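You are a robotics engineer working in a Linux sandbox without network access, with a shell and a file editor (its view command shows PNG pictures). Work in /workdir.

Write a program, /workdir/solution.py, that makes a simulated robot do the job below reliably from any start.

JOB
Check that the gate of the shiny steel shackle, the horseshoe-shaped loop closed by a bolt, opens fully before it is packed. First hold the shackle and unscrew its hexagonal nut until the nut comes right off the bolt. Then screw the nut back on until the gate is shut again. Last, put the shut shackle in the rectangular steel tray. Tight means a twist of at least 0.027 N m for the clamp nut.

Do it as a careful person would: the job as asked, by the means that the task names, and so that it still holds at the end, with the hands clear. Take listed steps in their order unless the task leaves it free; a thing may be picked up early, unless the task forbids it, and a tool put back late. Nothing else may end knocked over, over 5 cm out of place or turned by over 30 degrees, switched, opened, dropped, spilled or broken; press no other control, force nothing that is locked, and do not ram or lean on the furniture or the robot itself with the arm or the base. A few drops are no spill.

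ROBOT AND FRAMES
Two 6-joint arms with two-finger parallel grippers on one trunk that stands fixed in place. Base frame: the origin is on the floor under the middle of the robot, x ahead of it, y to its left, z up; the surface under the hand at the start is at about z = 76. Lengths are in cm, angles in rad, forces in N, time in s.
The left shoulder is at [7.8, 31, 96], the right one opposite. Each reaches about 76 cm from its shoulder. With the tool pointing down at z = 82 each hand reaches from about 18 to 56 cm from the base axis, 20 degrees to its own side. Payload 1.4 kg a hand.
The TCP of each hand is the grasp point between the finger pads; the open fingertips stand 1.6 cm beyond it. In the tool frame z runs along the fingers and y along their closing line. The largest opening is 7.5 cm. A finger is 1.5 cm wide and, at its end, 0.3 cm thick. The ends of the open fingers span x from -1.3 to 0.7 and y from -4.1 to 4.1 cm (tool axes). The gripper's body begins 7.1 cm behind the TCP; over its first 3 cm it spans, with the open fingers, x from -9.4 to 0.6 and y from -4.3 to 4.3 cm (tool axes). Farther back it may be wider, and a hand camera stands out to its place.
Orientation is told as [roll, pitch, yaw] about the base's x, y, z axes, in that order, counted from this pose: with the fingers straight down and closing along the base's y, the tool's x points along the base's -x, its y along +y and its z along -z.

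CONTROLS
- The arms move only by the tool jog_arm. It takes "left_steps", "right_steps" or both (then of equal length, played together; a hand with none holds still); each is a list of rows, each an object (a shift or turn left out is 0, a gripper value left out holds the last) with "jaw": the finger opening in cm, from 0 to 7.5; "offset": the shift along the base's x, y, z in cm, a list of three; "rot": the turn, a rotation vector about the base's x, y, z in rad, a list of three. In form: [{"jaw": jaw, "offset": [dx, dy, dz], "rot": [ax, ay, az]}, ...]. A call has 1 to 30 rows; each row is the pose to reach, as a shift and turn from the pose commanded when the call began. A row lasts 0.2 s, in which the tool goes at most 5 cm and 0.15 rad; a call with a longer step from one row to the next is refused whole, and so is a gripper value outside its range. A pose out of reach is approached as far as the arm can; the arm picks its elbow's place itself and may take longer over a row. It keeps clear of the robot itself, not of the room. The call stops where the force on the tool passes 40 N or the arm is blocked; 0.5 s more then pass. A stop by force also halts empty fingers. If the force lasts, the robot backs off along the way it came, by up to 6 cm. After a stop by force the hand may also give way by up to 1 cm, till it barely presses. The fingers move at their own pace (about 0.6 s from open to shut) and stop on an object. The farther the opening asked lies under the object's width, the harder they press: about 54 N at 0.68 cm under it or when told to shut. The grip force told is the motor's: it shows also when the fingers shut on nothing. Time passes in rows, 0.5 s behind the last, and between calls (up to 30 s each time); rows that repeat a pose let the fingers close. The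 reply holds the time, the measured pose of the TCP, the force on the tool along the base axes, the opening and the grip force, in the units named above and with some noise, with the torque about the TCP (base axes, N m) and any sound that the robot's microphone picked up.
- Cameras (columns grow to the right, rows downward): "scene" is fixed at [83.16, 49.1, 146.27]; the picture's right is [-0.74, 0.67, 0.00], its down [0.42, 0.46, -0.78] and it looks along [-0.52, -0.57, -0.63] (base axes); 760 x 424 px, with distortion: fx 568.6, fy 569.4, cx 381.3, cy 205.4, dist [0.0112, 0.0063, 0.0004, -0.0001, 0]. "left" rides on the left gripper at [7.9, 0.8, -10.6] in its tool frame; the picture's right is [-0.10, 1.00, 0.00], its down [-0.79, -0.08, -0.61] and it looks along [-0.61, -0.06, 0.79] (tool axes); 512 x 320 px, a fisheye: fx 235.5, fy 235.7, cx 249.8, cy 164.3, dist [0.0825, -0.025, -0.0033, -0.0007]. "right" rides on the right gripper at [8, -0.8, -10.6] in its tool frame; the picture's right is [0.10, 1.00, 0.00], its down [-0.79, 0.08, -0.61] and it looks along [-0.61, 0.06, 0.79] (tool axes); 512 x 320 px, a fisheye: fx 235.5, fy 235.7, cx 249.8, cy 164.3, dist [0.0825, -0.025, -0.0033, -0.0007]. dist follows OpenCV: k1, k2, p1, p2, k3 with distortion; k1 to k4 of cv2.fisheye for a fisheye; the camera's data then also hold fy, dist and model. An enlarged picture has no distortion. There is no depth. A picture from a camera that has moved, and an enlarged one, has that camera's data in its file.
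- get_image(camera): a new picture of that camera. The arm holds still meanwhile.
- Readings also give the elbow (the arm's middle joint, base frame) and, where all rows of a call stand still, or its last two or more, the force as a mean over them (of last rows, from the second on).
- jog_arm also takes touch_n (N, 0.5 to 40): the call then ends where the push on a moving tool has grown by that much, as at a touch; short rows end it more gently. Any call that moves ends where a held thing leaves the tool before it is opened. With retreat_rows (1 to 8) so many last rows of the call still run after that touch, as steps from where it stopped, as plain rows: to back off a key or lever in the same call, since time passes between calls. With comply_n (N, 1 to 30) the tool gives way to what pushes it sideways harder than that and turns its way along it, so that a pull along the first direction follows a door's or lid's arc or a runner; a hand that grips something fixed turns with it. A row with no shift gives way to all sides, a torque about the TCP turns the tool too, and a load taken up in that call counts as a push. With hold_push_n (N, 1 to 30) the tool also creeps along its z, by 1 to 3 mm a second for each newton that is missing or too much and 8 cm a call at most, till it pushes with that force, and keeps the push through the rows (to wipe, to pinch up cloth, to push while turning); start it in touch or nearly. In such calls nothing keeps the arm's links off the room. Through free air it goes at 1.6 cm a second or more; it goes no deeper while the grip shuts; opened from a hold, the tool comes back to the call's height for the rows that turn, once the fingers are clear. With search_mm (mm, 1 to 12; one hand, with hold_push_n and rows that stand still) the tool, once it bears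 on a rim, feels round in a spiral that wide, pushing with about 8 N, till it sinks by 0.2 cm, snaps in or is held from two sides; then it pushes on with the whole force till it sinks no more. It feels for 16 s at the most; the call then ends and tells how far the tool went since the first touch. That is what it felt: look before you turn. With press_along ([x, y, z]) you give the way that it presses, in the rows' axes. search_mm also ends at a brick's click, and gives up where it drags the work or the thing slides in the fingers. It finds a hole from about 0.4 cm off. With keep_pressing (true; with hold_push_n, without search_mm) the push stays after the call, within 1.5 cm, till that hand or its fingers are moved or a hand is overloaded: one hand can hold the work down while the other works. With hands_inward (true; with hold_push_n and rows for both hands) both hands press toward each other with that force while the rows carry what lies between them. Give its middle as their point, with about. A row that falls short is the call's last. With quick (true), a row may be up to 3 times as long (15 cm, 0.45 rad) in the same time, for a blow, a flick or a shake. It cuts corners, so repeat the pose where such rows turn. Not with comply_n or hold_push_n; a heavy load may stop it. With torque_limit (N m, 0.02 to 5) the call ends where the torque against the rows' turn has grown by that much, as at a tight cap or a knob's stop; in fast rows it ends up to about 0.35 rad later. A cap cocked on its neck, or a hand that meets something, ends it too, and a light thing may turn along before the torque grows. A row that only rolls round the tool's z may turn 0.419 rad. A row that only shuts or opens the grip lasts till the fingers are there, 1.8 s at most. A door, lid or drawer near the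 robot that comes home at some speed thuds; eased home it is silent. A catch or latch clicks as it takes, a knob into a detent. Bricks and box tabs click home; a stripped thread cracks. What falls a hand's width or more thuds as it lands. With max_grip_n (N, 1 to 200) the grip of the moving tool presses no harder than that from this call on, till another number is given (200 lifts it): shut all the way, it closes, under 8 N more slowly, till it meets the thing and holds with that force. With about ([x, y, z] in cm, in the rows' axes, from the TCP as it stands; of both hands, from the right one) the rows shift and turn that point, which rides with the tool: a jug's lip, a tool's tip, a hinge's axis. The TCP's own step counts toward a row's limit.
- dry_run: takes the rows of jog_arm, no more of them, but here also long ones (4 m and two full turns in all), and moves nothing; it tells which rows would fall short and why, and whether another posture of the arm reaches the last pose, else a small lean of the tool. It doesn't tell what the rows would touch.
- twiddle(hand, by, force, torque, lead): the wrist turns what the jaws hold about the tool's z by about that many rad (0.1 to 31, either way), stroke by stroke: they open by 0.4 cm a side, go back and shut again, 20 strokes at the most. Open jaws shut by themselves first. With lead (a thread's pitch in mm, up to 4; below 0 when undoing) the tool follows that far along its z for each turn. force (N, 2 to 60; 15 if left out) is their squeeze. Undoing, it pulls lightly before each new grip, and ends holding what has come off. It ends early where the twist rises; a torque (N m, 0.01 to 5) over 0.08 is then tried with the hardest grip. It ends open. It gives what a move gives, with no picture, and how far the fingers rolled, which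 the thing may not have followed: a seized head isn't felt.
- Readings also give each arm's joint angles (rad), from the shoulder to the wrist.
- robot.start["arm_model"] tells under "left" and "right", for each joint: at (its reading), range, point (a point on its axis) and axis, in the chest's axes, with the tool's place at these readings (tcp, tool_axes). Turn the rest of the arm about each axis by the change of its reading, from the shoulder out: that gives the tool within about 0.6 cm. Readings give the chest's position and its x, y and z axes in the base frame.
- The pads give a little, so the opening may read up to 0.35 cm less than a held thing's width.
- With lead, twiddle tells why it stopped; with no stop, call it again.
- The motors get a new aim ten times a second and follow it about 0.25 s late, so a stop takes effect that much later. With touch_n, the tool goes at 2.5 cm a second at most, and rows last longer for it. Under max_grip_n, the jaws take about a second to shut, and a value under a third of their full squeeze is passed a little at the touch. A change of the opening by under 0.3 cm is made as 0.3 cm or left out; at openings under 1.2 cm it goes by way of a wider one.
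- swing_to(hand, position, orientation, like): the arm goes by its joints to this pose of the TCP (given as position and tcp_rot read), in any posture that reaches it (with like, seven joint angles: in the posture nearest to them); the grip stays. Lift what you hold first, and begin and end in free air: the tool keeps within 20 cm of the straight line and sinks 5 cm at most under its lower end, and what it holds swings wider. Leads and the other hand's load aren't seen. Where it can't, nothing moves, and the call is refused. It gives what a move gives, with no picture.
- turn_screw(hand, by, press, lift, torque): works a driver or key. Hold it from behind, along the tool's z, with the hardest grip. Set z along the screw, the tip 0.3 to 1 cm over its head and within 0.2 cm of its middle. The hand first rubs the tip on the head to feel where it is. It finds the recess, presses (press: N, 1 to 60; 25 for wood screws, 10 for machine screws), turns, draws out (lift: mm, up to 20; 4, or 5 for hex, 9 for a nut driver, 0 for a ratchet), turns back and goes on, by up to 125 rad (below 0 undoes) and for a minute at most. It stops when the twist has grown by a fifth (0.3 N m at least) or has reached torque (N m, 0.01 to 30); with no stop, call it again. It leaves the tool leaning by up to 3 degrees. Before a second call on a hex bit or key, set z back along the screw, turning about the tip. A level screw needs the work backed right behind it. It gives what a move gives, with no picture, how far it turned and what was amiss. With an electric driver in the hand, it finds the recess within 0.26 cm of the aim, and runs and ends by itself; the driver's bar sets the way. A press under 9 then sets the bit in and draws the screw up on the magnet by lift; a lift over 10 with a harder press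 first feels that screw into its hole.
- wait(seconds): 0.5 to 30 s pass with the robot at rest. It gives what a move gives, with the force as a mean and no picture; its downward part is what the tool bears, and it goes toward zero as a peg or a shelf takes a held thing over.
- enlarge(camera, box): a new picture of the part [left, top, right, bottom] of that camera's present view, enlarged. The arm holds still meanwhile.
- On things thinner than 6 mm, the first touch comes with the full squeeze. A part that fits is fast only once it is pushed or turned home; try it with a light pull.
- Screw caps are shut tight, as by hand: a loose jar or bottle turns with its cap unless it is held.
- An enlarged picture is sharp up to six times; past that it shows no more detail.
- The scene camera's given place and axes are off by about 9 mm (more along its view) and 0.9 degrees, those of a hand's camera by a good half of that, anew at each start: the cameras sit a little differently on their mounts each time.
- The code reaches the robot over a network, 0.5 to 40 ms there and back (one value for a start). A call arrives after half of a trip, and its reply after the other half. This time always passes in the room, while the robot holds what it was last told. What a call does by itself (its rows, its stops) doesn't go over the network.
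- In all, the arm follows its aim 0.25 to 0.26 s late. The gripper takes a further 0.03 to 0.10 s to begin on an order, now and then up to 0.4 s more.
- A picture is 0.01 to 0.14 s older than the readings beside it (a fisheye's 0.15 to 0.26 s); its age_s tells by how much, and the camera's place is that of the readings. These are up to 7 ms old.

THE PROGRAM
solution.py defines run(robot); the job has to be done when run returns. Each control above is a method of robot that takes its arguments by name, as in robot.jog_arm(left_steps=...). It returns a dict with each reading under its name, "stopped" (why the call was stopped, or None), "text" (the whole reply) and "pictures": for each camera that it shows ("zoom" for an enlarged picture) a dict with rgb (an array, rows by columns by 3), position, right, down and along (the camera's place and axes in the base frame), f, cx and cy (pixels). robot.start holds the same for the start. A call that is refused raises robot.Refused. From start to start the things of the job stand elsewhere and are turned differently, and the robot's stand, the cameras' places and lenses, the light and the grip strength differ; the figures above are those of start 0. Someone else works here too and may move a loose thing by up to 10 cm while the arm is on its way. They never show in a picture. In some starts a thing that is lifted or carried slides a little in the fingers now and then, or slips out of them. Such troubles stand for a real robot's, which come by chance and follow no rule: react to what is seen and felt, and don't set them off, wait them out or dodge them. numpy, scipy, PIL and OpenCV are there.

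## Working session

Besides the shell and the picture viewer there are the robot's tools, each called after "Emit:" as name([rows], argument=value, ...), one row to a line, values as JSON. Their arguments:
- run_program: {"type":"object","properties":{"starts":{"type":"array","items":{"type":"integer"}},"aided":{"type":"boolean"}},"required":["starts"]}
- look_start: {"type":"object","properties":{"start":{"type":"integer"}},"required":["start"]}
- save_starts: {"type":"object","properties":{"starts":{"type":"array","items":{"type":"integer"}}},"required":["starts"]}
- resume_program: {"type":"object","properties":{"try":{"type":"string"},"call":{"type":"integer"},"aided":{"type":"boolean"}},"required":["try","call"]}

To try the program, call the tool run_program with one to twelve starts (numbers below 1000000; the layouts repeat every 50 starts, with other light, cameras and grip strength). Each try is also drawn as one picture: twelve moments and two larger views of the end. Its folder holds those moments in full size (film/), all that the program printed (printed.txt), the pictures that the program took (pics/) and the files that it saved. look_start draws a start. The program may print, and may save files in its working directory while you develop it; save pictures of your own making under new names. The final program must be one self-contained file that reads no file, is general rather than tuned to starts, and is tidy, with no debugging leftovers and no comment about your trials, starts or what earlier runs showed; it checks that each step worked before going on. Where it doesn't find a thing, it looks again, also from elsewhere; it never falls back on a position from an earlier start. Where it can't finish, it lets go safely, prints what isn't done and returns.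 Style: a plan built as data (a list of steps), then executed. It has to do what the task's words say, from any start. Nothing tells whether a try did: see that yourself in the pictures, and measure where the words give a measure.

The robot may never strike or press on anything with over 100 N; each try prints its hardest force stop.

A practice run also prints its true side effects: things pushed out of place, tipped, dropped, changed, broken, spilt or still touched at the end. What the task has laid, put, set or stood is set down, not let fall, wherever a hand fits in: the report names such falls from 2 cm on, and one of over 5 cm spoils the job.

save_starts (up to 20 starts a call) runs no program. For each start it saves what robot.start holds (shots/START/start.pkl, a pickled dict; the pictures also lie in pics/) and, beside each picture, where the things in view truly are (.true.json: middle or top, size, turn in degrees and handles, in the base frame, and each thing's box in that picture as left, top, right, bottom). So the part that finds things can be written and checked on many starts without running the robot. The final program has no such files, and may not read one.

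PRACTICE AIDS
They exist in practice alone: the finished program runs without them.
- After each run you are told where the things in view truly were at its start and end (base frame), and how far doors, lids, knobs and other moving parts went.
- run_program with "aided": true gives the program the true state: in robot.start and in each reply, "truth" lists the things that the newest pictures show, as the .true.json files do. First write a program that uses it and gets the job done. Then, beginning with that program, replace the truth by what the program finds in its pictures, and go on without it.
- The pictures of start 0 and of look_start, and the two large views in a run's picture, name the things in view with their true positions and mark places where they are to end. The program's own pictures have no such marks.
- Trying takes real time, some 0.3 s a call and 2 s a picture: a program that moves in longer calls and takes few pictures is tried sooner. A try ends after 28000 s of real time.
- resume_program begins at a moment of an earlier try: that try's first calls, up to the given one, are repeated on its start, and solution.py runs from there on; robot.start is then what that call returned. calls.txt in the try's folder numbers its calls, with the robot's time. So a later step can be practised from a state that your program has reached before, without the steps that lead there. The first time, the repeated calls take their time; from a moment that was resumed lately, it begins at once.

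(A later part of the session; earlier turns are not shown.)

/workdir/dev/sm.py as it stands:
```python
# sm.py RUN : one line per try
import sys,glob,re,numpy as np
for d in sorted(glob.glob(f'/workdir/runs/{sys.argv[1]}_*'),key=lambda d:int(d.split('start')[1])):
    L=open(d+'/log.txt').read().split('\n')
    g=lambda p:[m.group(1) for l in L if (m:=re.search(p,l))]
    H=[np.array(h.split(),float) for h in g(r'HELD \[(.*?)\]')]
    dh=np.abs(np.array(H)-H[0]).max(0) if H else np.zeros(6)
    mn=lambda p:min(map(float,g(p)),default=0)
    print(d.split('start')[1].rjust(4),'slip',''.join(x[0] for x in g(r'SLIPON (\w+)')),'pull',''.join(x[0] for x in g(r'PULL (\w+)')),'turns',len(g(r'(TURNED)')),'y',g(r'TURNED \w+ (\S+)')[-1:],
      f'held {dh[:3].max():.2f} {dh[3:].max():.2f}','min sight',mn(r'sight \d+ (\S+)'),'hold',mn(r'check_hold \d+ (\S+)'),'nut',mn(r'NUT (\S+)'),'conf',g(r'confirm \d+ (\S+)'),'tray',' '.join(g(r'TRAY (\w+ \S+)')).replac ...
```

Emit:
run_program(starts=[16,59,100,101,102,103,104,105,106,107,108,110])

```text
start 16: the program crashed; ended at 0 s after 1 calls; force stops 0; side effects: none; picture: runs/034_start16/film.png
truly, at the start (base frame, cm): gate clamp middle [50.0, 9.6, 77.4], turned 0.0 degrees; steel tray middle [25.6, -12.0, 78.0], turned 58.0 degrees; rusty plate middle [39.8, -37.3, 76.1], turned -135.0 degrees; scrap plate middle [46.2, -30.9, 76.1], turned -135.0 degrees; angle iron middle [52.3, -25.3, 77.7], turned 126.0 degrees; cement flake middle [51.3, -44.2, 76.2], turned -32.0 degrees; cement flake middle [52.7, -42.1, 76.1], turned -5.0 degrees; clamp nut middle [46.7, 7.4, 77.6], turned 0.0 degrees; stone chip middle [55.9, -23.3, 76.8], turned -104.0 degrees; polish tin middle [14.8, -62.9, 77.4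], turned -135.0 degrees; stone chip middle [57.0, -39.6, 76.4], turned -112.0 degrees; stone chip middle [58.4, -26.3, 76.5], turned -125.0 degrees; stone chip middle [57.5, -20.0, 76.7], turned -78.0 degrees; cement flake middle [55.8, -49.2, 76.2], turned -24.0 degrees; stone chip middle [60.4, -23.7, 76.3], turned -29.0 degrees; stone chip middle [61.4, -34.3, 76.4], turned -121.0 degrees
truly, at the end (base frame, cm): gate clamp middle [50.0, 9.6, 77.4], turned 0.0 degrees; steel tray middle [25.6, -12.0, 78.0], turned 58.0 degrees; rusty plate middle [39.8, -37.3, 76.1], turned -135.0 degrees; scrap plate middle [46.2, -30.9, 76.1], turned -135.0 degrees; angle iron middle [52.3, -25.3, 77.7], turned 126.0 degrees; cement flake middle [51.3, -44.2, 76.2], turned -32.0 degrees; cement flake middle [52.7, -42.1, 76.1], turned -5.0 degrees; clamp nut middle [46.7, 7.4, 77.6], turned 0.0 degrees; stone chip middle [55.9, -23.3, 76.8], turned -104.0 degrees; polish tin middle [14.8, -62.9, 77.4], turned -135.0 degrees; stone chip middle [57.0, -39.6, 76.4], turned -112.0 degrees; stone chip middle [58.4, -26.3, 76.5], turned -125.0 degrees; stone chip middle [57.5, -20.0, 76.7], turned -78.0 degrees; cement flake middle [55.8, -49.2, 76.2], turned -24.0 degrees; stone chip middle [60.4, -23.7, 76.3], turned -29.0 degrees; stone chip middle [61.4, -34.3, 76.4], turned -121.0 degrees
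[1] real 1 cpu 1
Traceback (most recent call last):
  File "solution.py", line 1364, in run
    try: _run(robot)
         ~~~~^^^^^^^
  File "solution.py", line 1275, in run
    step.action(job)
    ~~~~~~~~~~~^^^^^
  File "solution.py", line 1346, in act
    def act(j): _state(s.name); say('STEP', s.name); return s.action(j)
                ~~~~~~^^^^^^^^
  File "solution.py", line 1344, in _state
    pickle.dump(dict(job={k: v for k, v in vars(j).items() if k not in ('arms', 'holder', 'turner', 'scene')}, holder=j.holder.side, offset=j.scene.offset, arms=[(a.sag, a.command, a.camera.mount) for a in j.arms], start=START[0]), open(f'state_{NCALL[0]}.pkl', 'wb'))
    ~~~~~~~~~~~^^^^^^^^^^^^^^^^^^^^^^^^^^^^^^^^^^^^^^^^^^^^^^^^^^^^^^^^^^^^^^^^^^^^^^^^^^^^^^^^^^^^^^^^^^^^^^^^^^^^^^^^^^^^^^^^^^^^^^^^^^^^^^^^^^^^^^^^^^^^^^^^^^^^^^^^^^^^^^^^^^^^^^^^^^^^^^^^^^^^^^^^^^^^^^^^^^^^^^^^^^^^^^^^^^^^^^^^^^^^^^^^^^^^^^^^^^^^^^^^^^^^^^^^^^^^^
_pickle.PicklingError: Can't pickle <class '<run_path>.Camera'>: import of module '<run_path>' failed

start 59: the program crashed; ended at 0 s after 1 calls; force stops 0; side effects: none; picture: runs/034_start59/film.png
truly, at the start (base frame, cm): gate clamp middle [57.1, 2.6, 77.4], turned 0.0 degrees; steel tray middle [40.0, -19.7, 78.0], turned 138.0 degrees; rusty plate middle [46.9, -44.4, 76.1], turned -135.0 degrees; scrap plate middle [53.3, -38.0, 76.1], turned -135.0 degrees; angle iron middle [59.4, -32.4, 77.7], turned 126.0 degrees; stone chip middle [63.0, -30.4, 76.8], turned -104.0 degrees; stone chip middle [64.6, -27.0, 76.7], turned -78.0 degrees; stone chip middle [65.5, -33.4, 76.5], turned -125.0 degrees; stone chip middle [68.6, -35.3, 76.4], turned -41.0 degrees; cement flake middle [58.4, -51.3, 76.2],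 turned -32.0 degrees
truly, at the end (base frame, cm): gate clamp middle [57.1, 2.6, 77.4], turned 0.0 degrees; steel tray middle [40.0, -19.7, 78.0], turned 138.0 degrees; rusty plate middle [46.9, -44.4, 76.1], turned -135.0 degrees; scrap plate middle [53.3, -38.0, 76.1], turned -135.0 degrees; angle iron middle [59.4, -32.4, 77.7], turned 126.0 degrees; stone chip middle [63.0, -30.4, 76.8], turned -104.0 degrees; stone chip middle [64.6, -27.0, 76.7], turned -78.0 degrees; stone chip middle [65.5, -33.4, 76.5], turned -125.0 degrees; stone chip middle [68.6, -35.3, 76.4], turned -41.0 degrees; cement flake middle [58.4, -51.3, 76.2], turned -32.0 degrees
[1] real 2 cpu 1
Traceback (most recent call last):
  File "solution.py", line 1364, in run
    try: _run(robot)
         ~~~~^^^^^^^
  File "solution.py", line 1275, in run
    step.action(job)
    ~~~~~~~~~~~^^^^^
  File "solution.py", line 1346, in act
    def act(j): _state(s.name); say('STEP', s.name); return s.action(j)
                ~~~~~~^^^^^^^^
  File "solution.py", line 1344, in _state
    pickle.dump(dict(job={k: v for k, v in vars(j).items() if k not in ('arms', 'holder', 'turner', 'scene')}, holder=j.holder.side, offset=j.scene.offset, arms=[(a.sag, a.command, a.camera.mount) for a in j.arms], start=START[0]), open(f'state_{NCALL[0]}.pkl', 'wb'))
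    ~~~~~~~~~~~^^^^^^^^^^^^^^^^^^^^^^^^^^^^^^^^^^^^^^^^^^^^^^^^^^^^^^^^^^^^^^^^^^^^^^^^^^^^^^^^^^^^^^^^^^^^^^^^^^^^^^^^^^^^^^^^^^^^^^^^^^^^^^^^^^^^^^^^^^^^^^^^^^^^^^^^^^^^^^^^^^^^^^^^^^^^^^^^^^^^^^^^^^^^^^^^^^^^^^^^^^^^^^^^^^^^^^^^^^^^^^^^^^^^^^^^^^^^^^^^^^^^^^^^^^^^^
_pickle.PicklingError: Can't pickle <class '<run_path>.Camera'>: import of module '<run_path>' failed

start 100: the program crashed; ended at 0 s after 1 calls; force stops 0; side effects: none; picture: runs/034_start100/film.png
truly, at the start (base frame, cm): gate clamp middle [53.5, 6.1, 77.4], turned 0.0 degrees; steel tray middle [36.2, -14.1, 78.0], turned 22.0 degrees; clamp nut middle [50.2, 3.9, 77.6], turned 0.0 degrees; rusty plate middle [43.4, -40.9, 76.1], turned -135.0 degrees; scrap plate middle [49.8, -34.4, 76.1], turned -135.0 degrees; angle iron middle [55.9, -28.8, 77.7], turned 126.0 degrees; stone chip middle [59.4, -26.8, 76.8], turned -104.0 degrees; stone chip middle [61.0, -23.5, 76.7], turned -78.0 degrees; stone chip middle [63.7, -23.8, 76.4], turned -62.0 degrees; stone chip middle [62.0, -29.8, 76.5], turned -125.0 degrees; stone chip middle [63.9, -27.3, 76.3], turned -29.0 degrees; stone chip middle [67.3, -18.6, 76.3], turned -170.0 degrees
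truly, at the end (base frame, cm): gate clamp middle [53.5, 6.1, 77.4], turned 0.0 degrees; steel tray middle [36.2, -14.1, 78.0], turned 22.0 degrees; clamp nut middle [50.2, 3.9, 77.6], turned 0.0 degrees; rusty plate middle [43.4, -40.9, 76.1], turned -135.0 degrees; scrap plate middle [49.8, -34.4, 76.1], turned -135.0 degrees; angle iron middle [55.9, -28.8, 77.7], turned 126.0 degrees; stone chip middle [59.4, -26.8, 76.8], turned -104.0 degrees; stone chip middle [61.0, -23.5, 76.7], turned -78.0 degrees; stone chip middle [63.7, -23.8, 76.4], turned -62.0 degrees; stone chip middle [62.0, -29.8, 76.5], turned -125.0 degrees; stone chip middle [63.9, -27.3, 76.3], turned -29.0 degrees; stone chip middle [67.3, -18.6, 76.3], turned -170.0 degrees
[1] real 1 cpu 1
Traceback (most recent call last):
  File "solution.py", line 1364, in run
    try: _run(robot)
         ~~~~^^^^^^^
  File "solution.py", line 1275, in run
    step.action(job)
    ~~~~~~~~~~~^^^^^
  File "solution.py", line 1346, in act
    def act(j): _state(s.name); say('STEP', s.name); return s.action(j)
                ~~~~~~^^^^^^^^
  File "solution.py", line 1344, in _state
    pickle.dump(dict(job={k: v for k, v in vars(j).items() if k not in ('arms', 'holder', 'turner', 'scene')}, holder=j.holder.side, offset=j.scene.offset, arms=[(a.sag, a.command, a.camera.mount) for a in j.arms], start=START[0]), open(f'state_{NCALL[0]}.pkl', 'wb'))
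    ~~~~~~~~~~~^^^^^^^^^^^^^^^^^^^^^^^^^^^^^^^^^^^^^^^^^^^^^^^^^^^^^^^^^^^^^^^^^^^^^^^^^^^^^^^^^^^^^^^^^^^^^^^^^^^^^^^^^^^^^^^^^^^^^^^^^^^^^^^^^^^^^^^^^^^^^^^^^^^^^^^^^^^^^^^^^^^^^^^^^^^^^^^^^^^^^^^^^^^^^^^^^^^^^^^^^^^^^^^^^^^^^^^^^^^^^^^^^^^^^^^^^^^^^^^^^^^^^^^^^^^^^
_pickle.PicklingError: Can't pickle <class '<run_path>.Camera'>: import of module '<run_path>' failed

start 101: the program crashed; ended at 0 s after 1 calls; force stops 0; side effects: none; picture: runs/034_start101/film.png
truly, at the start (base frame, cm): gate clamp middle [57.1, 9.6, 77.4], turned 0.0 degrees; steel tray middle [41.8, -7.4, 78.0], turned -66.0 degrees; rusty plate middle [46.9, -37.3, 76.1], turned -135.0 degrees; scrap plate middle [53.3, -30.9, 76.1], turned -135.0 degrees; angle iron middle [59.4, -25.3, 77.7], turned 126.0 degrees; clamp nut middle [53.8, 7.5, 77.6], turned 0.0 degrees; stone chip middle [63.0, -23.3, 76.8], turned -104.0 degrees; stone chip middle [64.6, -19.9, 76.7], turned -78.0 degrees; stone chip middle [65.5, -26.3, 76.5], turned -125.0 degrees; stone chip middle [67.2, -20.2, 76.4], turned -62.0 degrees; stone chip middle [67.4, -23.7, 76.3], turned -29.0 degrees; cement flake middle [63.1, -34.9, 76.2], turned -46.0 degrees
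truly, at the end (base frame, cm): gate clamp middle [57.1, 9.6, 77.4], turned 0.0 degrees; steel tray middle [41.8, -7.4, 78.0], turned -66.0 degrees; rusty plate middle [46.9, -37.3, 76.1], turned -135.0 degrees; scrap plate middle [53.3, -30.9, 76.1], turned -135.0 degrees; angle iron middle [59.4, -25.3, 77.7], turned 126.0 degrees; clamp nut middle [53.8, 7.5, 77.6], turned 0.0 degrees; stone chip middle [63.0, -23.3, 76.8], turned -104.0 degrees; stone chip middle [64.6, -19.9, 76.7], turned -78.0 degrees; stone chip middle [65.5, -26.3, 76.5], turned -125.0 degrees; stone chip middle [67.2, -20.2, 76.4], turned -62.0 degrees; stone chip middle [67.4, -23.7, 76.3], turned -29.0 degrees; cement flake middle [63.1, -34.9, 76.2], turned -46.0 degrees
[1] real 2 cpu 1
Traceback (most recent call last):
  File "solution.py", line 1364, in run
    try: _run(robot)
         ~~~~^^^^^^^
  File "solution.py", line 1275, in run
    step.action(job)
    ~~~~~~~~~~~^^^^^
  File "solution.py", line 1346, in act
    def act(j): _state(s.name); say('STEP', s.name); return s.action(j)
                ~~~~~~^^^^^^^^
  File "solution.py", line 1344, in _state
    pickle.dump(dict(job={k: v for k, v in vars(j).items() if k not in ('arms', 'holder', 'turner', 'scene')}, holder=j.holder.side, offset=j.scene.offset, arms=[(a.sag, a.command, a.camera.mount) for a in j.arms], start=START[0]), open(f'state_{NCALL[0]}.pkl', 'wb'))
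    ~~~~~~~~~~~^^^^^^^^^^^^^^^^^^^^^^^^^^^^^^^^^^^^^^^^^^^^^^^^^^^^^^^^^^^^^^^^^^^^^^^^^^^^^^^^^^^^^^^^^^^^^^^^^^^^^^^^^^^^^^^^^^^^^^^^^^^^^^^^^^^^^^^^^^^^^^^^^^^^^^^^^^^^^^^^^^^^^^^^^^^^^^^^^^^^^^^^^^^^^^^^^^^^^^^^^^^^^^^^^^^^^^^^^^^^^^^^^^^^^^^^^^^^^^^^^^^^^^^^^^^^^
_pickle.PicklingError: Can't pickle <class '<run_path>.Camera'>: import of module '<run_path>' failed

start 102: the program crashed; ended at 0 s after 1 calls; force stops 0; side effects: none; picture: runs/034_start102/film.png
truly, at the start (base frame, cm): gate clamp middle [57.1, 2.6, 77.4], turned 0.0 degrees; steel tray middle [40.0, -14.9, 78.0], turned -113.0 degrees; clamp nut middle [53.8, 0.4, 77.6], turned 0.0 degrees; rusty plate middle [46.9, -44.4, 76.1], turned -135.0 degrees; scrap plate middle [53.3, -38.0, 76.1], turned -135.0 degrees; angle iron middle [59.4, -32.4, 77.7], turned 126.0 degrees; stone chip middle [63.0, -30.4, 76.8], turned -104.0 degrees
truly, at the end (base frame, cm): gate clamp middle [57.1, 2.6, 77.4], turned 0.0 degrees; steel tray middle [40.0, -14.9, 78.0], turned -113.0 degrees; clamp nut middle [53.8, 0.4, 77.6], turned 0.0 degrees; rusty plate middle [46.9, -44.4, 76.1], turned -135.0 degrees; scrap plate middle [53.3, -38.0, 76.1], turned -135.0 degrees; angle iron middle [59.4, -32.4, 77.7], turned 126.0 degrees; stone chip middle [63.0, -30.4, 76.8], turned -104.0 degrees
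[1] real 1 cpu 1
Traceback (most recent call last):
  File "solution.py", line 1364, in run
    try: _run(robot)
         ~~~~^^^^^^^
  File "solution.py", line 1275, in run
    step.action(job)
    ~~~~~~~~~~~^^^^^
  File "solution.py", line 1346, in act
    def act(j): _state(s.name); say('STEP', s.name); return s.action(j)
                ~~~~~~^^^^^^^^
  File "solution.py", line 1344, in _state
    pickle.dump(dict(job={k: v for k, v in vars(j).items() if k not in ('arms', 'holder', 'turner', 'scene')}, holder=j.holder.side, offset=j.scene.offset, arms=[(a.sag, a.command, a.camera.mount) for a in j.arms], start=START[0]), open(f'state_{NCALL[0]}.pkl', 'wb'))
    ~~~~~~~~~~~^^^^^^^^^^^^^^^^^^^^^^^^^^^^^^^^^^^^^^^^^^^^^^^^^^^^^^^^^^^^^^^^^^^^^^^^^^^^^^^^^^^^^^^^^^^^^^^^^^^^^^^^^^^^^^^^^^^^^^^^^^^^^^^^^^^^^^^^^^^^^^^^^^^^^^^^^^^^^^^^^^^^^^^^^^^^^^^^^^^^^^^^^^^^^^^^^^^^^^^^^^^^^^^^^^^^^^^^^^^^^^^^^^^^^^^^^^^^^^^^^^^^^^^^^^^^^
_pickle.PicklingError: Can't pickle <class '<run_path>.Camera'>: import of module '<run_path>' failed

start 103: the program crashed; ended at 0 s after 1 calls; force stops 0; side effects: none; picture: runs/034_start103/film.png
truly, at the start (base frame, cm): gate clamp middle [60.6, 6.1, 77.4], turned 0.0 degrees; steel tray middle [38.4, -21.3, 78.0], turned -126.0 degrees; rusty plate middle [50.4, -40.9, 76.1], turned -135.0 degrees; scrap plate middle [56.9, -34.4, 76.1], turned -135.0 degrees; angle iron middle [62.9, -28.8, 77.7], turned 126.0 degrees; stone chip middle [66.5, -26.8, 76.8], turned -104.0 degrees; cement flake middle [54.1, -51.2, 76.2], turned -16.0 degrees; stone chip middle [68.1, -23.5, 76.7], turned -78.0 degrees; clamp nut middle [57.3, 3.9, 77.6], turned 0.0 degrees; stone chip middle [69.0, -29.8, 76.5], turned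 -125.0 degrees
truly, at the end (base frame, cm): gate clamp middle [60.6, 6.1, 77.4], turned 0.0 degrees; steel tray middle [38.4, -21.3, 78.0], turned -126.0 degrees; rusty plate middle [50.4, -40.9, 76.1], turned -135.0 degrees; scrap plate middle [56.9, -34.4, 76.1], turned -135.0 degrees; angle iron middle [62.9, -28.8, 77.7], turned 126.0 degrees; stone chip middle [66.5, -26.8, 76.8], turned -104.0 degrees; cement flake middle [54.1, -51.2, 76.2], turned -16.0 degrees; stone chip middle [68.1, -23.5, 76.7], turned -78.0 degrees; clamp nut middle [57.3, 3.9, 77.6], turned 0.0 degrees; stone chip middle [69.0, -29.8, 76.5], turned -125.0 degrees
[1] real 1 cpu 1
Traceback (most recent call last):
  File "solution.py", line 1364, in run
    try: _run(robot)
         ~~~~^^^^^^^
  File "solution.py", line 1275, in run
    step.action(job)
    ~~~~~~~~~~~^^^^^
  File "solution.py", line 1346, in act
    def act(j): _state(s.name); say('STEP', s.name); return s.action(j)
                ~~~~~~^^^^^^^^
  File "solution.py", line 1344, in _state
    pickle.dump(dict(job={k: v for k, v in vars(j).items() if k not in ('arms', 'holder', 'turner', 'scene')}, holder=j.holder.side, offset=j.scene.offset, arms=[(a.sag, a.command, a.camera.mount) for a in j.arms], start=START[0]), open(f'state_{NCALL[0]}.pkl', 'wb'))
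    ~~~~~~~~~~~^^^^^^^^^^^^^^^^^^^^^^^^^^^^^^^^^^^^^^^^^^^^^^^^^^^^^^^^^^^^^^^^^^^^^^^^^^^^^^^^^^^^^^^^^^^^^^^^^^^^^^^^^^^^^^^^^^^^^^^^^^^^^^^^^^^^^^^^^^^^^^^^^^^^^^^^^^^^^^^^^^^^^^^^^^^^^^^^^^^^^^^^^^^^^^^^^^^^^^^^^^^^^^^^^^^^^^^^^^^^^^^^^^^^^^^^^^^^^^^^^^^^^^^^^^^^^
_pickle.PicklingError: Can't pickle <class '<run_path>.Camera'>: import of module '<run_path>' failed

start 104: the program crashed; ended at 0 s after 1 calls; force stops 0; side effects: none; picture: runs/034_start104/film.png
truly, at the start (base frame, cm): gate clamp middle [53.5, 6.1, 77.4], turned 0.0 degrees; steel tray middle [33.9, -15.8, 78.0], turned -177.0 degrees; rusty plate middle [43.4, -40.9, 76.1], turned -135.0 degrees; scrap plate middle [49.8, -34.5, 76.1], turned -135.0 degrees; angle iron middle [55.8, -28.9, 77.7], turned 126.0 degrees; stone chip middle [59.4, -26.9, 76.8], turned -104.0 degrees; stone chip middle [61.0, -23.5, 76.7], turned -78.0 degrees; stone chip middle [61.9, -29.9, 76.5], turned -125.0 degrees; clamp nut middle [50.2, 3.9, 77.6], turned 0.0 degrees; stone chip middle [63.7, -23.8, 76.4], turned -62.0 degrees; stone chip middle [65.0, -31.7, 76.4], turned -41.0 degrees; cement flake middle [54.9, -47.8, 76.2], turned -32.0 degrees; stone chip middle [66.9, -27.4, 76.3], turned -46.0 degrees; stone chip middle [60.5, -43.2, 76.4], turned -112.0 degrees; stone chip middle [67.3, -18.6, 76.3], turned -170.0 degrees; stone chip middle [64.9, -37.8, 76.4], turned -121.0 degrees
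truly, at the end (base frame, cm): gate clamp middle [53.5, 6.1, 77.4], turned 0.0 degrees; steel tray middle [33.9, -15.8, 78.0], turned -177.0 degrees; rusty plate middle [43.4, -40.9, 76.1], turned -135.0 degrees; scrap plate middle [49.8, -34.5, 76.1], turned -135.0 degrees; angle iron middle [55.8, -28.9, 77.7], turned 126.0 degrees; stone chip middle [59.4, -26.9, 76.8], turned -104.0 degrees; stone chip middle [61.0, -23.5, 76.7], turned -78.0 degrees; stone chip middle [61.9, -29.9, 76.5], turned -125.0 degrees; clamp nut middle [50.2, 3.9, 77.6], turned 0.0 degrees; stone chip middle [63.7, -23.8, 76.4], turned -62.0 degrees; stone chip middle [65.0, -31.7, 76.4], turned -41.0 degrees; cement flake middle [54.9, -47.8, 76.2], turned -32.0 degrees; stone chip middle [66.9, -27.4, 76.3], turned -46.0 degrees; stone chip middle [60.5, -43.2, 76.4], turned -112.0 degrees; stone chip middle [67.3, -18.6, 76.3], turned -170.0 degrees; stone chip middle [64.9, -37.8, 76.4], turned -121.0 degrees
[1] real 2 cpu 1
Traceback (most recent call last):
  File "solution.py", line 1364, in run
    try: _run(robot)
         ~~~~^^^^^^^
  File "solution.py", line 1275, in run
    step.action(job)
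    ~~~~~~~~~~~^^^^^
  File "solution.py", line 1346, in act
    def act(j): _state(s.name); say('STEP', s.name); return s.action(j)
                ~~~~~~^^^^^^^^
  File "solution.py", line 1344, in _state
    pickle.dump(dict(job={k: v for k, v in vars(j).items() if k not in ('arms', 'holder', 'turner', 'scene')}, holder=j.holder.side, offset=j.scene.offset, arms=[(a.sag, a.command, a.camera.mount) for a in j.arms], start=START[0]), open(f'state_{NCALL[0]}.pkl', 'wb'))
    ~~~~~~~~~~~^^^^^^^^^^^^^^^^^^^^^^^^^^^^^^^^^^^^^^^^^^^^^^^^^^^^^^^^^^^^^^^^^^^^^^^^^^^^^^^^^^^^^^^^^^^^^^^^^^^^^^^^^^^^^^^^^^^^^^^^^^^^^^^^^^^^^^^^^^^^^^^^^^^^^^^^^^^^^^^^^^^^^^^^^^^^^^^^^^^^^^^^^^^^^^^^^^^^^^^^^^^^^^^^^^^^^^^^^^^^^^^^^^^^^^^^^^^^^^^^^^^^^^^^^^^^^
_pickle.PicklingError: Can't pickle <class '<run_path>.Camera'>: import of module '<run_path>' failed

start 105: the program crashed; ended at 0 s after 1 calls; force stops 0; side effects: none; picture: runs/034_start105/film.png
truly, at the start (base frame, cm): gate clamp middle [57.1, 16.7, 77.4], turned 0.0 degrees; steel tray middle [42.9, -3.1, 78.0], turned -39.0 degrees; clamp nut middle [53.8, 14.5, 77.6], turned 0.0 degrees; rusty plate middle [46.9, -30.3, 76.1], turned -135.0 degrees; scrap plate middle [53.3, -23.8, 76.1], turned -135.0 degrees; angle iron middle [59.4, -18.2, 77.7], turned 126.0 degrees
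truly, at the end (base frame, cm): gate clamp middle [57.1, 16.7, 77.4], turned 0.0 degrees; steel tray middle [42.9, -3.1, 78.0], turned -39.0 degrees; clamp nut middle [53.8, 14.5, 77.6], turned 0.0 degrees; rusty plate middle [46.9, -30.3, 76.1], turned -135.0 degrees; scrap plate middle [53.3, -23.8, 76.1], turned -135.0 degrees; angle iron middle [59.4, -18.2, 77.7], turned 126.0 degrees
[1] real 2 cpu 1
Traceback (most recent call last):
  File "solution.py", line 1364, in run
    try: _run(robot)
         ~~~~^^^^^^^
  File "solution.py", line 1275, in run
    step.action(job)
    ~~~~~~~~~~~^^^^^
  File "solution.py", line 1346, in act
    def act(j): _state(s.name); say('STEP', s.name); return s.action(j)
                ~~~~~~^^^^^^^^
  File "solution.py", line 1344, in _state
    pickle.dump(dict(job={k: v for k, v in vars(j).items() if k not in ('arms', 'holder', 'turner', 'scene')}, holder=j.holder.side, offset=j.scene.offset, arms=[(a.sag, a.command, a.camera.mount) for a in j.arms], start=START[0]), open(f'state_{NCALL[0]}.pkl', 'wb'))
    ~~~~~~~~~~~^^^^^^^^^^^^^^^^^^^^^^^^^^^^^^^^^^^^^^^^^^^^^^^^^^^^^^^^^^^^^^^^^^^^^^^^^^^^^^^^^^^^^^^^^^^^^^^^^^^^^^^^^^^^^^^^^^^^^^^^^^^^^^^^^^^^^^^^^^^^^^^^^^^^^^^^^^^^^^^^^^^^^^^^^^^^^^^^^^^^^^^^^^^^^^^^^^^^^^^^^^^^^^^^^^^^^^^^^^^^^^^^^^^^^^^^^^^^^^^^^^^^^^^^^^^^^
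_pickle.PicklingError: Can't pickle <class '<run_path>.Camera'>: import of module '<run_path>' failed

start 106: the program crashed; ended at 0 s after 1 calls; force stops 0; side effects: none; picture: runs/034_start106/film.png
truly, at the start (base frame, cm): gate clamp middle [60.6, 13.2, 77.4], turned 0.0 degrees; steel tray middle [39.7, -10.5, 78.0], turned -2.0 degrees; clamp nut middle [57.3, 11.0, 77.6], turned 0.0 degrees; rusty plate middle [50.4, -33.8, 76.1], turned -135.0 degrees; scrap plate middle [56.9, -27.4, 76.1], turned -135.0 degrees; angle iron middle [62.9, -21.8, 77.7], turned 126.0 degrees; stone chip middle [66.5, -19.8, 76.8], turned -104.0 degrees; stone chip middle [68.1, -16.4, 76.7], turned -78.0 degrees
truly, at the end (base frame, cm): gate clamp middle [60.6, 13.2, 77.4], turned 0.0 degrees; steel tray middle [39.7, -10.5, 78.0], turned -2.0 degrees; clamp nut middle [57.3, 11.0, 77.6], turned 0.0 degrees; rusty plate middle [50.4, -33.8, 76.1], turned -135.0 degrees; scrap plate middle [56.9, -27.4, 76.1], turned -135.0 degrees; angle iron middle [62.9, -21.8, 77.7], turned 126.0 degrees; stone chip middle [66.5, -19.8, 76.8], turned -104.0 degrees; stone chip middle [68.1, -16.4, 76.7], turned -78.0 degrees
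[1] real 1 cpu 1
Traceback (most recent call last):
  File "solution.py", line 1364, in run
    try: _run(robot)
         ~~~~^^^^^^^
  File "solution.py", line 1275, in run
    step.action(job)
    ~~~~~~~~~~~^^^^^
  File "solution.py", line 1346, in act
    def act(j): _state(s.name); say('STEP', s.name); return s.action(j)
                ~~~~~~^^^^^^^^
  File "solution.py", line 1344, in _state
    pickle.dump(dict(job={k: v for k, v in vars(j).items() if k not in ('arms', 'holder', 'turner', 'scene')}, holder=j.holder.side, offset=j.scene.offset, arms=[(a.sag, a.command, a.camera.mount) for a in j.arms], start=START[0]), open(f'state_{NCALL[0]}.pkl', 'wb'))
    ~~~~~~~~~~~^^^^^^^^^^^^^^^^^^^^^^^^^^^^^^^^^^^^^^^^^^^^^^^^^^^^^^^^^^^^^^^^^^^^^^^^^^^^^^^^^^^^^^^^^^^^^^^^^^^^^^^^^^^^^^^^^^^^^^^^^^^^^^^^^^^^^^^^^^^^^^^^^^^^^^^^^^^^^^^^^^^^^^^^^^^^^^^^^^^^^^^^^^^^^^^^^^^^^^^^^^^^^^^^^^^^^^^^^^^^^^^^^^^^^^^^^^^^^^^^^^^^^^^^^^^^^
_pickle.PicklingError: Can't pickle <class '<run_path>.Camera'>: import of module '<run_path>' failed

start 107: the program crashed; ended at 0 s after 1 calls; force stops 0; side effects: none; picture: runs/034_start107/film.png
truly, at the start (base frame, cm): gate clamp middle [53.5, 6.1, 77.4], turned 0.0 degrees; steel tray middle [35.4, -13.1, 78.0], turned -84.0 degrees; clamp nut middle [50.2, 3.9, 77.6], turned 0.0 degrees; rusty plate middle [43.4, -40.9, 76.1], turned -135.0 degrees; scrap plate middle [49.8, -34.4, 76.1], turned -135.0 degrees; angle iron middle [55.9, -28.8, 77.7], turned 126.0 degrees; stone chip middle [59.4, -26.8, 76.8], turned -104.0 degrees; stone chip middle [61.0, -23.5, 76.7], turned -78.0 degrees; stone chip middle [62.0, -29.8, 76.5], turned -125.0 degrees; stone chip middle [63.7, -23.8, 76.4], turned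 -62.0 degrees; stone chip middle [63.9, -27.3, 76.3], turned -29.0 degrees; cement flake middle [59.6, -38.4, 76.2], turned -46.0 degrees; stone chip middle [65.0, -31.7, 76.4], turned -41.0 degrees
truly, at the end (base frame, cm): gate clamp middle [53.5, 6.1, 77.4], turned 0.0 degrees; steel tray middle [35.4, -13.1, 78.0], turned -84.0 degrees; clamp nut middle [50.2, 3.9, 77.6], turned 0.0 degrees; rusty plate middle [43.4, -40.9, 76.1], turned -135.0 degrees; scrap plate middle [49.8, -34.4, 76.1], turned -135.0 degrees; angle iron middle [55.9, -28.8, 77.7], turned 126.0 degrees; stone chip middle [59.4, -26.8, 76.8], turned -104.0 degrees; stone chip middle [61.0, -23.5, 76.7], turned -78.0 degrees; stone chip middle [62.0, -29.8, 76.5], turned -125.0 degrees; stone chip middle [63.7, -23.8, 76.4], turned -62.0 degrees; stone chip middle [63.9, -27.3, 76.3], turned -29.0 degrees; cement flake middle [59.6, -38.4, 76.2], turned -46.0 degrees; stone chip middle [65.0, -31.7, 76.4], turned -41.0 degrees
[1] real 2 cpu 1
Traceback (most recent call last):
  File "solution.py", line 1364, in run
    try: _run(robot)
         ~~~~^^^^^^^
  File "solution.py", line 1275, in run
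    step.action(job)
    ~~~~~~~~~~~^^^^^
  File "solution.py", line 1346, in act
    def act(j): _state(s.name); say('STEP', s.name); return s.action(j)
                ~~~~~~^^^^^^^^
  File "solution.py", line 1344, in _state
    pickle.dump(dict(job={k: v for k, v in vars(j).items() if k not in ('arms', 'holder', 'turner', 'scene')}, holder=j.holder.side, offset=j.scene.offset, arms=[(a.sag, a.command, a.camera.mount) for a in j.arms], start=START[0]), open(f'state_{NCALL[0]}.pkl', 'wb'))
    ~~~~~~~~~~~^^^^^^^^^^^^^^^^^^^^^^^^^^^^^^^^^^^^^^^^^^^^^^^^^^^^^^^^^^^^^^^^^^^^^^^^^^^^^^^^^^^^^^^^^^^^^^^^^^^^^^^^^^^^^^^^^^^^^^^^^^^^^^^^^^^^^^^^^^^^^^^^^^^^^^^^^^^^^^^^^^^^^^^^^^^^^^^^^^^^^^^^^^^^^^^^^^^^^^^^^^^^^^^^^^^^^^^^^^^^^^^^^^^^^^^^^^^^^^^^^^^^^^^^^^^^^
_pickle.PicklingError: Can't pickle <class '<run_path>.Camera'>: import of module '<run_path>' failed

start 108: the program crashed; ended at 0 s after 1 calls; force stops 0; side effects: none; picture: runs/034_start108/film.png
truly, at the start (base frame, cm): gate clamp middle [60.6, 13.2, 77.4], turned 0.0 degrees; steel tray middle [41.8, -6.2, 78.0], turned 89.0 degrees; clamp nut middle [57.3, 11.0, 77.6], turned 0.0 degrees; rusty plate middle [50.4, -33.8, 76.1], turned -135.0 degrees; scrap plate middle [56.9, -27.4, 76.1], turned -135.0 degrees; angle iron middle [62.9, -21.8, 77.7], turned 126.0 degrees
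truly, at the end (base frame, cm): gate clamp middle [60.6, 13.2, 77.4], turned 0.0 degrees; steel tray middle [41.8, -6.2, 78.0], turned 89.0 degrees; clamp nut middle [57.3, 11.0, 77.6], turned 0.0 degrees; rusty plate middle [50.4, -33.8, 76.1], turned -135.0 degrees; scrap plate middle [56.9, -27.4, 76.1], turned -135.0 degrees; angle iron middle [62.9, -21.8, 77.7], turned 126.0 degrees
[1] real 1 cpu 1
Traceback (most recent call last):
  File "solution.py", line 1364, in run
    try: _run(robot)
         ~~~~^^^^^^^
  File "solution.py", line 1275, in run
    step.action(job)
    ~~~~~~~~~~~^^^^^
  File "solution.py", line 1346, in act
    def act(j): _state(s.name); say('STEP', s.name); return s.action(j)
                ~~~~~~^^^^^^^^
  File "solution.py", line 1344, in _state
    pickle.dump(dict(job={k: v for k, v in vars(j).items() if k not in ('arms', 'holder', 'turner', 'scene')}, holder=j.holder.side, offset=j.scene.offset, arms=[(a.sag, a.command, a.camera.mount) for a in j.arms], start=START[0]), open(f'state_{NCALL[0]}.pkl', 'wb'))
    ~~~~~~~~~~~^^^^^^^^^^^^^^^^^^^^^^^^^^^^^^^^^^^^^^^^^^^^^^^^^^^^^^^^^^^^^^^^^^^^^^^^^^^^^^^^^^^^^^^^^^^^^^^^^^^^^^^^^^^^^^^^^^^^^^^^^^^^^^^^^^^^^^^^^^^^^^^^^^^^^^^^^^^^^^^^^^^^^^^^^^^^^^^^^^^^^^^^^^^^^^^^^^^^^^^^^^^^^^^^^^^^^^^^^^^^^^^^^^^^^^^^^^^^^^^^^^^^^^^^^^^^^
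_pickle.PicklingError: Can't pickle <class '<run_path>.Camera'>: import of module '<run_path>' failed

start 110: the program crashed; ended at 0 s after 1 calls; force stops 0; side effects: none; picture: runs/034_start110/film.png
truly, at the start (base frame, cm): gate clamp middle [57.1, 9.6, 77.4], turned 0.0 degrees; steel tray middle [43.5, -12.2, 78.0], turned 54.0 degrees; rusty plate middle [46.9, -37.3, 76.1], turned -135.0 degrees; clamp nut middle [53.8, 7.5, 77.6], turned 0.0 degrees; scrap plate middle [53.3, -30.9, 76.1], turned -135.0 degrees; angle iron middle [59.4, -25.3, 77.7], turned 126.0 degrees; stone chip middle [63.0, -23.3, 76.8], turned -104.0 degrees; stone chip middle [64.6, -19.9, 76.7], turned -78.0 degrees; stone chip middle [67.2, -20.2, 76.4], turned -62.0 degrees; stone chip middle [65.5, -26.3, 76.5], turned -125.0 degrees; stone chip middle [67.4, -23.7, 76.3], turned -29.0 degrees
truly, at the end (base frame, cm): gate clamp middle [57.1, 9.6, 77.4], turned 0.0 degrees; steel tray middle [43.5, -12.2, 78.0], turned 54.0 degrees; rusty plate middle [46.9, -37.3, 76.1], turned -135.0 degrees; clamp nut middle [53.8, 7.5, 77.6], turned 0.0 degrees; scrap plate middle [53.3, -30.9, 76.1], turned -135.0 degrees; angle iron middle [59.4, -25.3, 77.7], turned 126.0 degrees; stone chip middle [63.0, -23.3, 76.8], turned -104.0 degrees; stone chip middle [64.6, -19.9, 76.7], turned -78.0 degrees; stone chip middle [67.2, -20.2, 76.4], turned -62.0 degrees; stone chip middle [65.5, -26.3, 76.5], turned -125.0 degrees; stone chip middle [67.4, -23.7, 76.3], turned -29.0 degrees
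[1] real 1 cpu 1
Traceback (most recent call last):
  File "solution.py", line 1364, in run
    try: _run(robot)
         ~~~~^^^^^^^
  File "solution.py", line 1275, in run
    step.action(job)
    ~~~~~~~~~~~^^^^^
  File "solution.py", line 1346, in act
    def act(j): _state(s.name); say('STEP', s.name); return s.action(j)
                ~~~~~~^^^^^^^^
  File "solution.py", line 1344, in _state
    pickle.dump(dict(job={k: v for k, v in vars(j).items() if k not in ('arms', 'holder', 'turner', 'scene')}, holder=j.holder.side, offset=j.scene.offset, arms=[(a.sag, a.command, a.camera.mount) for a in j.arms], start=START[0]), open(f'state_{NCALL[0]}.pkl', 'wb'))
    ~~~~~~~~~~~^^^^^^^^^^^^^^^^^^^^^^^^^^^^^^^^^^^^^^^^^^^^^^^^^^^^^^^^^^^^^^^^^^^^^^^^^^^^^^^^^^^^^^^^^^^^^^^^^^^^^^^^^^^^^^^^^^^^^^^^^^^^^^^^^^^^^^^^^^^^^^^^^^^^^^^^^^^^^^^^^^^^^^^^^^^^^^^^^^^^^^^^^^^^^^^^^^^^^^^^^^^^^^^^^^^^^^^^^^^^^^^^^^^^^^^^^^^^^^^^^^^^^^^^^^^^^
_pickle.PicklingError: Can't pickle <class '<run_path>.Camera'>: import of module '<run_path>' failed
```

```bash
cd /workdir/dev; python3 sm.py 034
```

```text
  16 slip  pull  turns 0 y [] held 0.00 0.00 min sight 0 hold 0 nut 0 conf [] tray s0.72
  59 slip  pull  turns 0 y [] held 0.00 0.00 min sight 0 hold 0 nut 0 conf [] tray s0.88
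 100 slip  pull  turns 0 y [] held 0.00 0.00 min sight 0 hold 0 nut 0 conf [] tray s0.93
 101 slip  pull  turns 0 y [] held 0.00 0.00 min sight 0 hold 0 nut 0 conf [] tray s0.92
 102 slip  pull  turns 0 y [] held 0.00 0.00 min sight 0 hold 0 nut 0 conf [] tray s0.88
 103 slip  pull  turns 0 y [] held 0.00 0.00 min sight 0 hold 0 nut 0 conf [] tray s0.93
 104 slip  pull  turns 0 y [] held 0.00 0.00 min sight 0 hold 0 nut 0 conf [] tray s0.91
 105 slip  pull  turns 0 y [] held 0.00 0.00 min sight 0 hold 0 nut 0 conf [] tray s0.91
 106 slip  pull  turns 0 y [] held 0.00 0.00 min sight 0 hold 0 nut 0 conf [] tray s0.90
 107 slip  pull  turns 0 y [] held 0.00 0.00 min sight 0 hold 0 nut 0 conf [] tray s0.80
 108 slip  pull  turns 0 y [] held 0.00 0.00 min sight 0 hold 0 nut 0 conf [] tray s0.90
 110 slip  pull  turns 0 y [] held 0.00 0.00 min sight 0 hold 0 nut 0 conf [] tray s0.91
```

```bash
cd /workdir && cat dev/dbg.py && cat dev/b.sh && wc -l src/*
```

```text
# ---- dev only ----
import pickle, time, traceback, functools
np.set_printoptions(precision=3, suppress=True, linewidth=170)
LOG = []; JOB = [None]; NCALL = [0]; TRUTH = {}
def _clock(): return JOB[0].scene.link.readings['clock'] if JOB[0] and hasattr(JOB[0], 'scene') else 0
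_print = print; _LOGF = [None]
def say(*a):
    if not _LOGF[0]: _LOGF[0] = open('log.txt', 'w')
    _print(f'[{NCALL[0]} {_clock()}]', *a, file=_LOGF[0], flush=True)
def print(*a):
    say(*a)
    if not str(a[0]).startswith('Done'): _print(f'[{NCALL[0]}]', *a)
def _pack(p): return dict(data={k: (cv2.imencode('.png', v)[1] if k == 'rgb' else v) for k, v in p.data.items()}, camera=p.camera, screens=[s.astype('f4') for s in p.screens])
_call = Link.call
def call(self, control, **a):
    r = _call(self, control, **a); NCALL[0] += 1
    ex = [l for l in r['text'].split('\n') if l and not l.startswith(('left_', 'right_', 'chest', 'clock', 'right joints allow', 'left joints allow'))]
    if control == 'jog_arm' and ex: say('   >>', ex)
    return r
Link.call = call
def _wrap(name, after):
    f = globals()[name]
    def g(*a, **k):
        r = f(*a, **k); after(r, *a, **k); return r
    globals()[name] = g
def _who(): return '/'.join(f.name for f in traceback.extract_stack() if hasattr(Job, f.name) and f.name[0] != '_')
def _log(kind, pics, shape, fit, guess):
    LOG.append(dict(kind=kind, who=_who(), call=NCALL[0], pics=[_pack(p) for p in pics], fit=tuple(fit), guess=guess, P=[p.outline(shape, fit.pose)[0].astype('f4') for p in pics]))
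def _s(r, picture, shape, guesses, reach, *a, **k):
    _log('shackle', [picture], shape, r, guesses[0]); say(f'  #{len(LOG) - 1}', _who(), reach, f'{r.score:.2f}', 'd', parts_of(inv(guesses[0]) @ r.pose))
_wrap('search', _s)
def _f(r, pictures, shape, T, *a):
    if shape is NUT: _log('nut', pictures, shape, r, T); say(f'  #{len(LOG) - 1} NUT {r.score:.2f}', parts_of(r.pose))
    if shape is TRAY:
        r = Fit(pictures[0].share_shown(TRAY, r.pose), r.pose)
        if LOG and LOG[-1]['kind'] == 'tray' and LOG[-1]['call'] == NCALL[0]:
            if LOG[-1]['fit'][0] > r.score: return 
            LOG.pop()
        _log('tray', pictures, shape, r, T)
_wrap('fit_shape', _f)
_wrap('fit_mount', lambda r, p, o: say(f'  MOUNT {r.score:.2f}', parts_of(inv(p[0].camera) @ r.pose)))
def _m(name, after):
    f = getattr(Job, name)
    @functools.wraps(f)
    def g(self, *a, **k):
        r = f(self, *a, **k); after(self, r, *a, **k); return r
    setattr(Job, name, g)
def _held(j): return parts_of(ring_grasp(.55) @ j.held @ (np.eye(4) if j.holder.side == 'left' else OVERTURNED) @ shifted(RING_MIDDLE)) - [RING_MIDDLE, 0, 0, 0, 0, 0]
_m('spot_tray', lambda j, r, c: say(f'  #{len(LOG) - 1} TRAY {c.name} {LOG[-1]["fit"][0]:.2f}', r if r is None else parts_of(r)))
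_m('sight', lambda j, r, *a, **k: say('     bearing', np.array(j.bearing())))
_m('check_hold', lambda j, r: say('  HELD', _held(j), j.holder.opening, j.holder.reading('grasp_force')))
_m('read_loose_nut', lambda j, r: say('  INHAND', j.nut_in_hand))
_m('turn_nut', lambda j, r, *a, **k: say('TURNED', r, round(j.nut_y, 3), j.turner.opening, j.holder.opening))
_m('nut_comes_along', lambda j, r, *a: say('PULL', r))
_init = Job.__init__
def init(self, robot): JOB[0] = self; _init(self, robot)
Job.__init__ = init
def _state(tag):
    j = JOB[0]
    pickle.dump(dict(job={k: v for k, v in vars(j).items() if k not in ('arms', 'holder', 'turner', 'scene')}, holder=j.holder.side, offset=j.scene.offset, arms=[(a.sag, a.command, a.camera.mount) for a in j.arms], start=START[0]), open(f'state_{NCALL[0]}.pkl', 'wb'))
def _step(s):
    def act(j): _state(s.name); say('STEP', s.name); return s.action(j)
    return s._replace(action=act)
PLAN = [_step(s) for s in PLAN]
START = [None]; RESUME = None; _run = run
def run(robot):
    START[0] = {k: v for k, v in robot.start.items() if k != 'truth'}; t0 = time.time()
    if RESUME:
        st = pickle.load(open(f'/workdir/runs/{RESUME[0]}/state_{RESUME[1]}.pkl', 'rb')); now = robot.start; START[0] = st['start']; NCALL[0] = RESUME[1]
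        class Proxy:
            start = st['start']
            def __getattr__(s, k): return getattr(real, k)
        real, robot = robot, Proxy()
        def init2(self, r):
            init(self, r); vars(self).update(st['job']); self.scene.link.readings.update(now); self.scene.offset = st.get('offset', self.scene.offset)
            self.holder, self.turner = self.arms if st['holder'] == 'left' else self.arms[::-1]
            for a, v in zip(self.arms, st['arms']): a.sag, a.command, a.camera.mount = v
            self.scene.link.call('wait', seconds=.5)
        Job.__init__ = init2
    try: _run(robot)
    except SystemExit: pass
    finally:
        pickle.dump(LOG, open('log.pkl', 'wb')); print('real', round(time.time() - t0), 'cpu', round(time.process_time()))
_m('slip_nut_on', lambda j, r, *a: say('SLIPON', r, j.off_from(j.on_bolt(0, j.showing_roll))[:3, 3]))
_lower = Arm.lower
def lower(self, T):
    mv = self.move; L = []
    def move(X, *a, **k): mv(X, *a, **k); L.append(f"{(X - T)[2, 3]:.1f}:{(self.tool - X)[2, 3]:.2f}/{self.reading('contact_force')[2]:.0f}")
    self.move = move
    try: return _lower(self, T)
    finally: del self.move; say('  LOWER', *L)
Arm.lower = lower
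#!/bin/bash
# b.sh [extra dev files]: dev build
cd /workdir/dev; cat ../src/[1-9]_*.py dbg.py "$@" > ../solution.py; python3 -m py_compile ../solution.py
   66 src/1_geom.py
  132 src/2_models.py
  262 src/3_vision.py
  222 src/4_robot.py
  600 src/5_job.py
 1282 total
```

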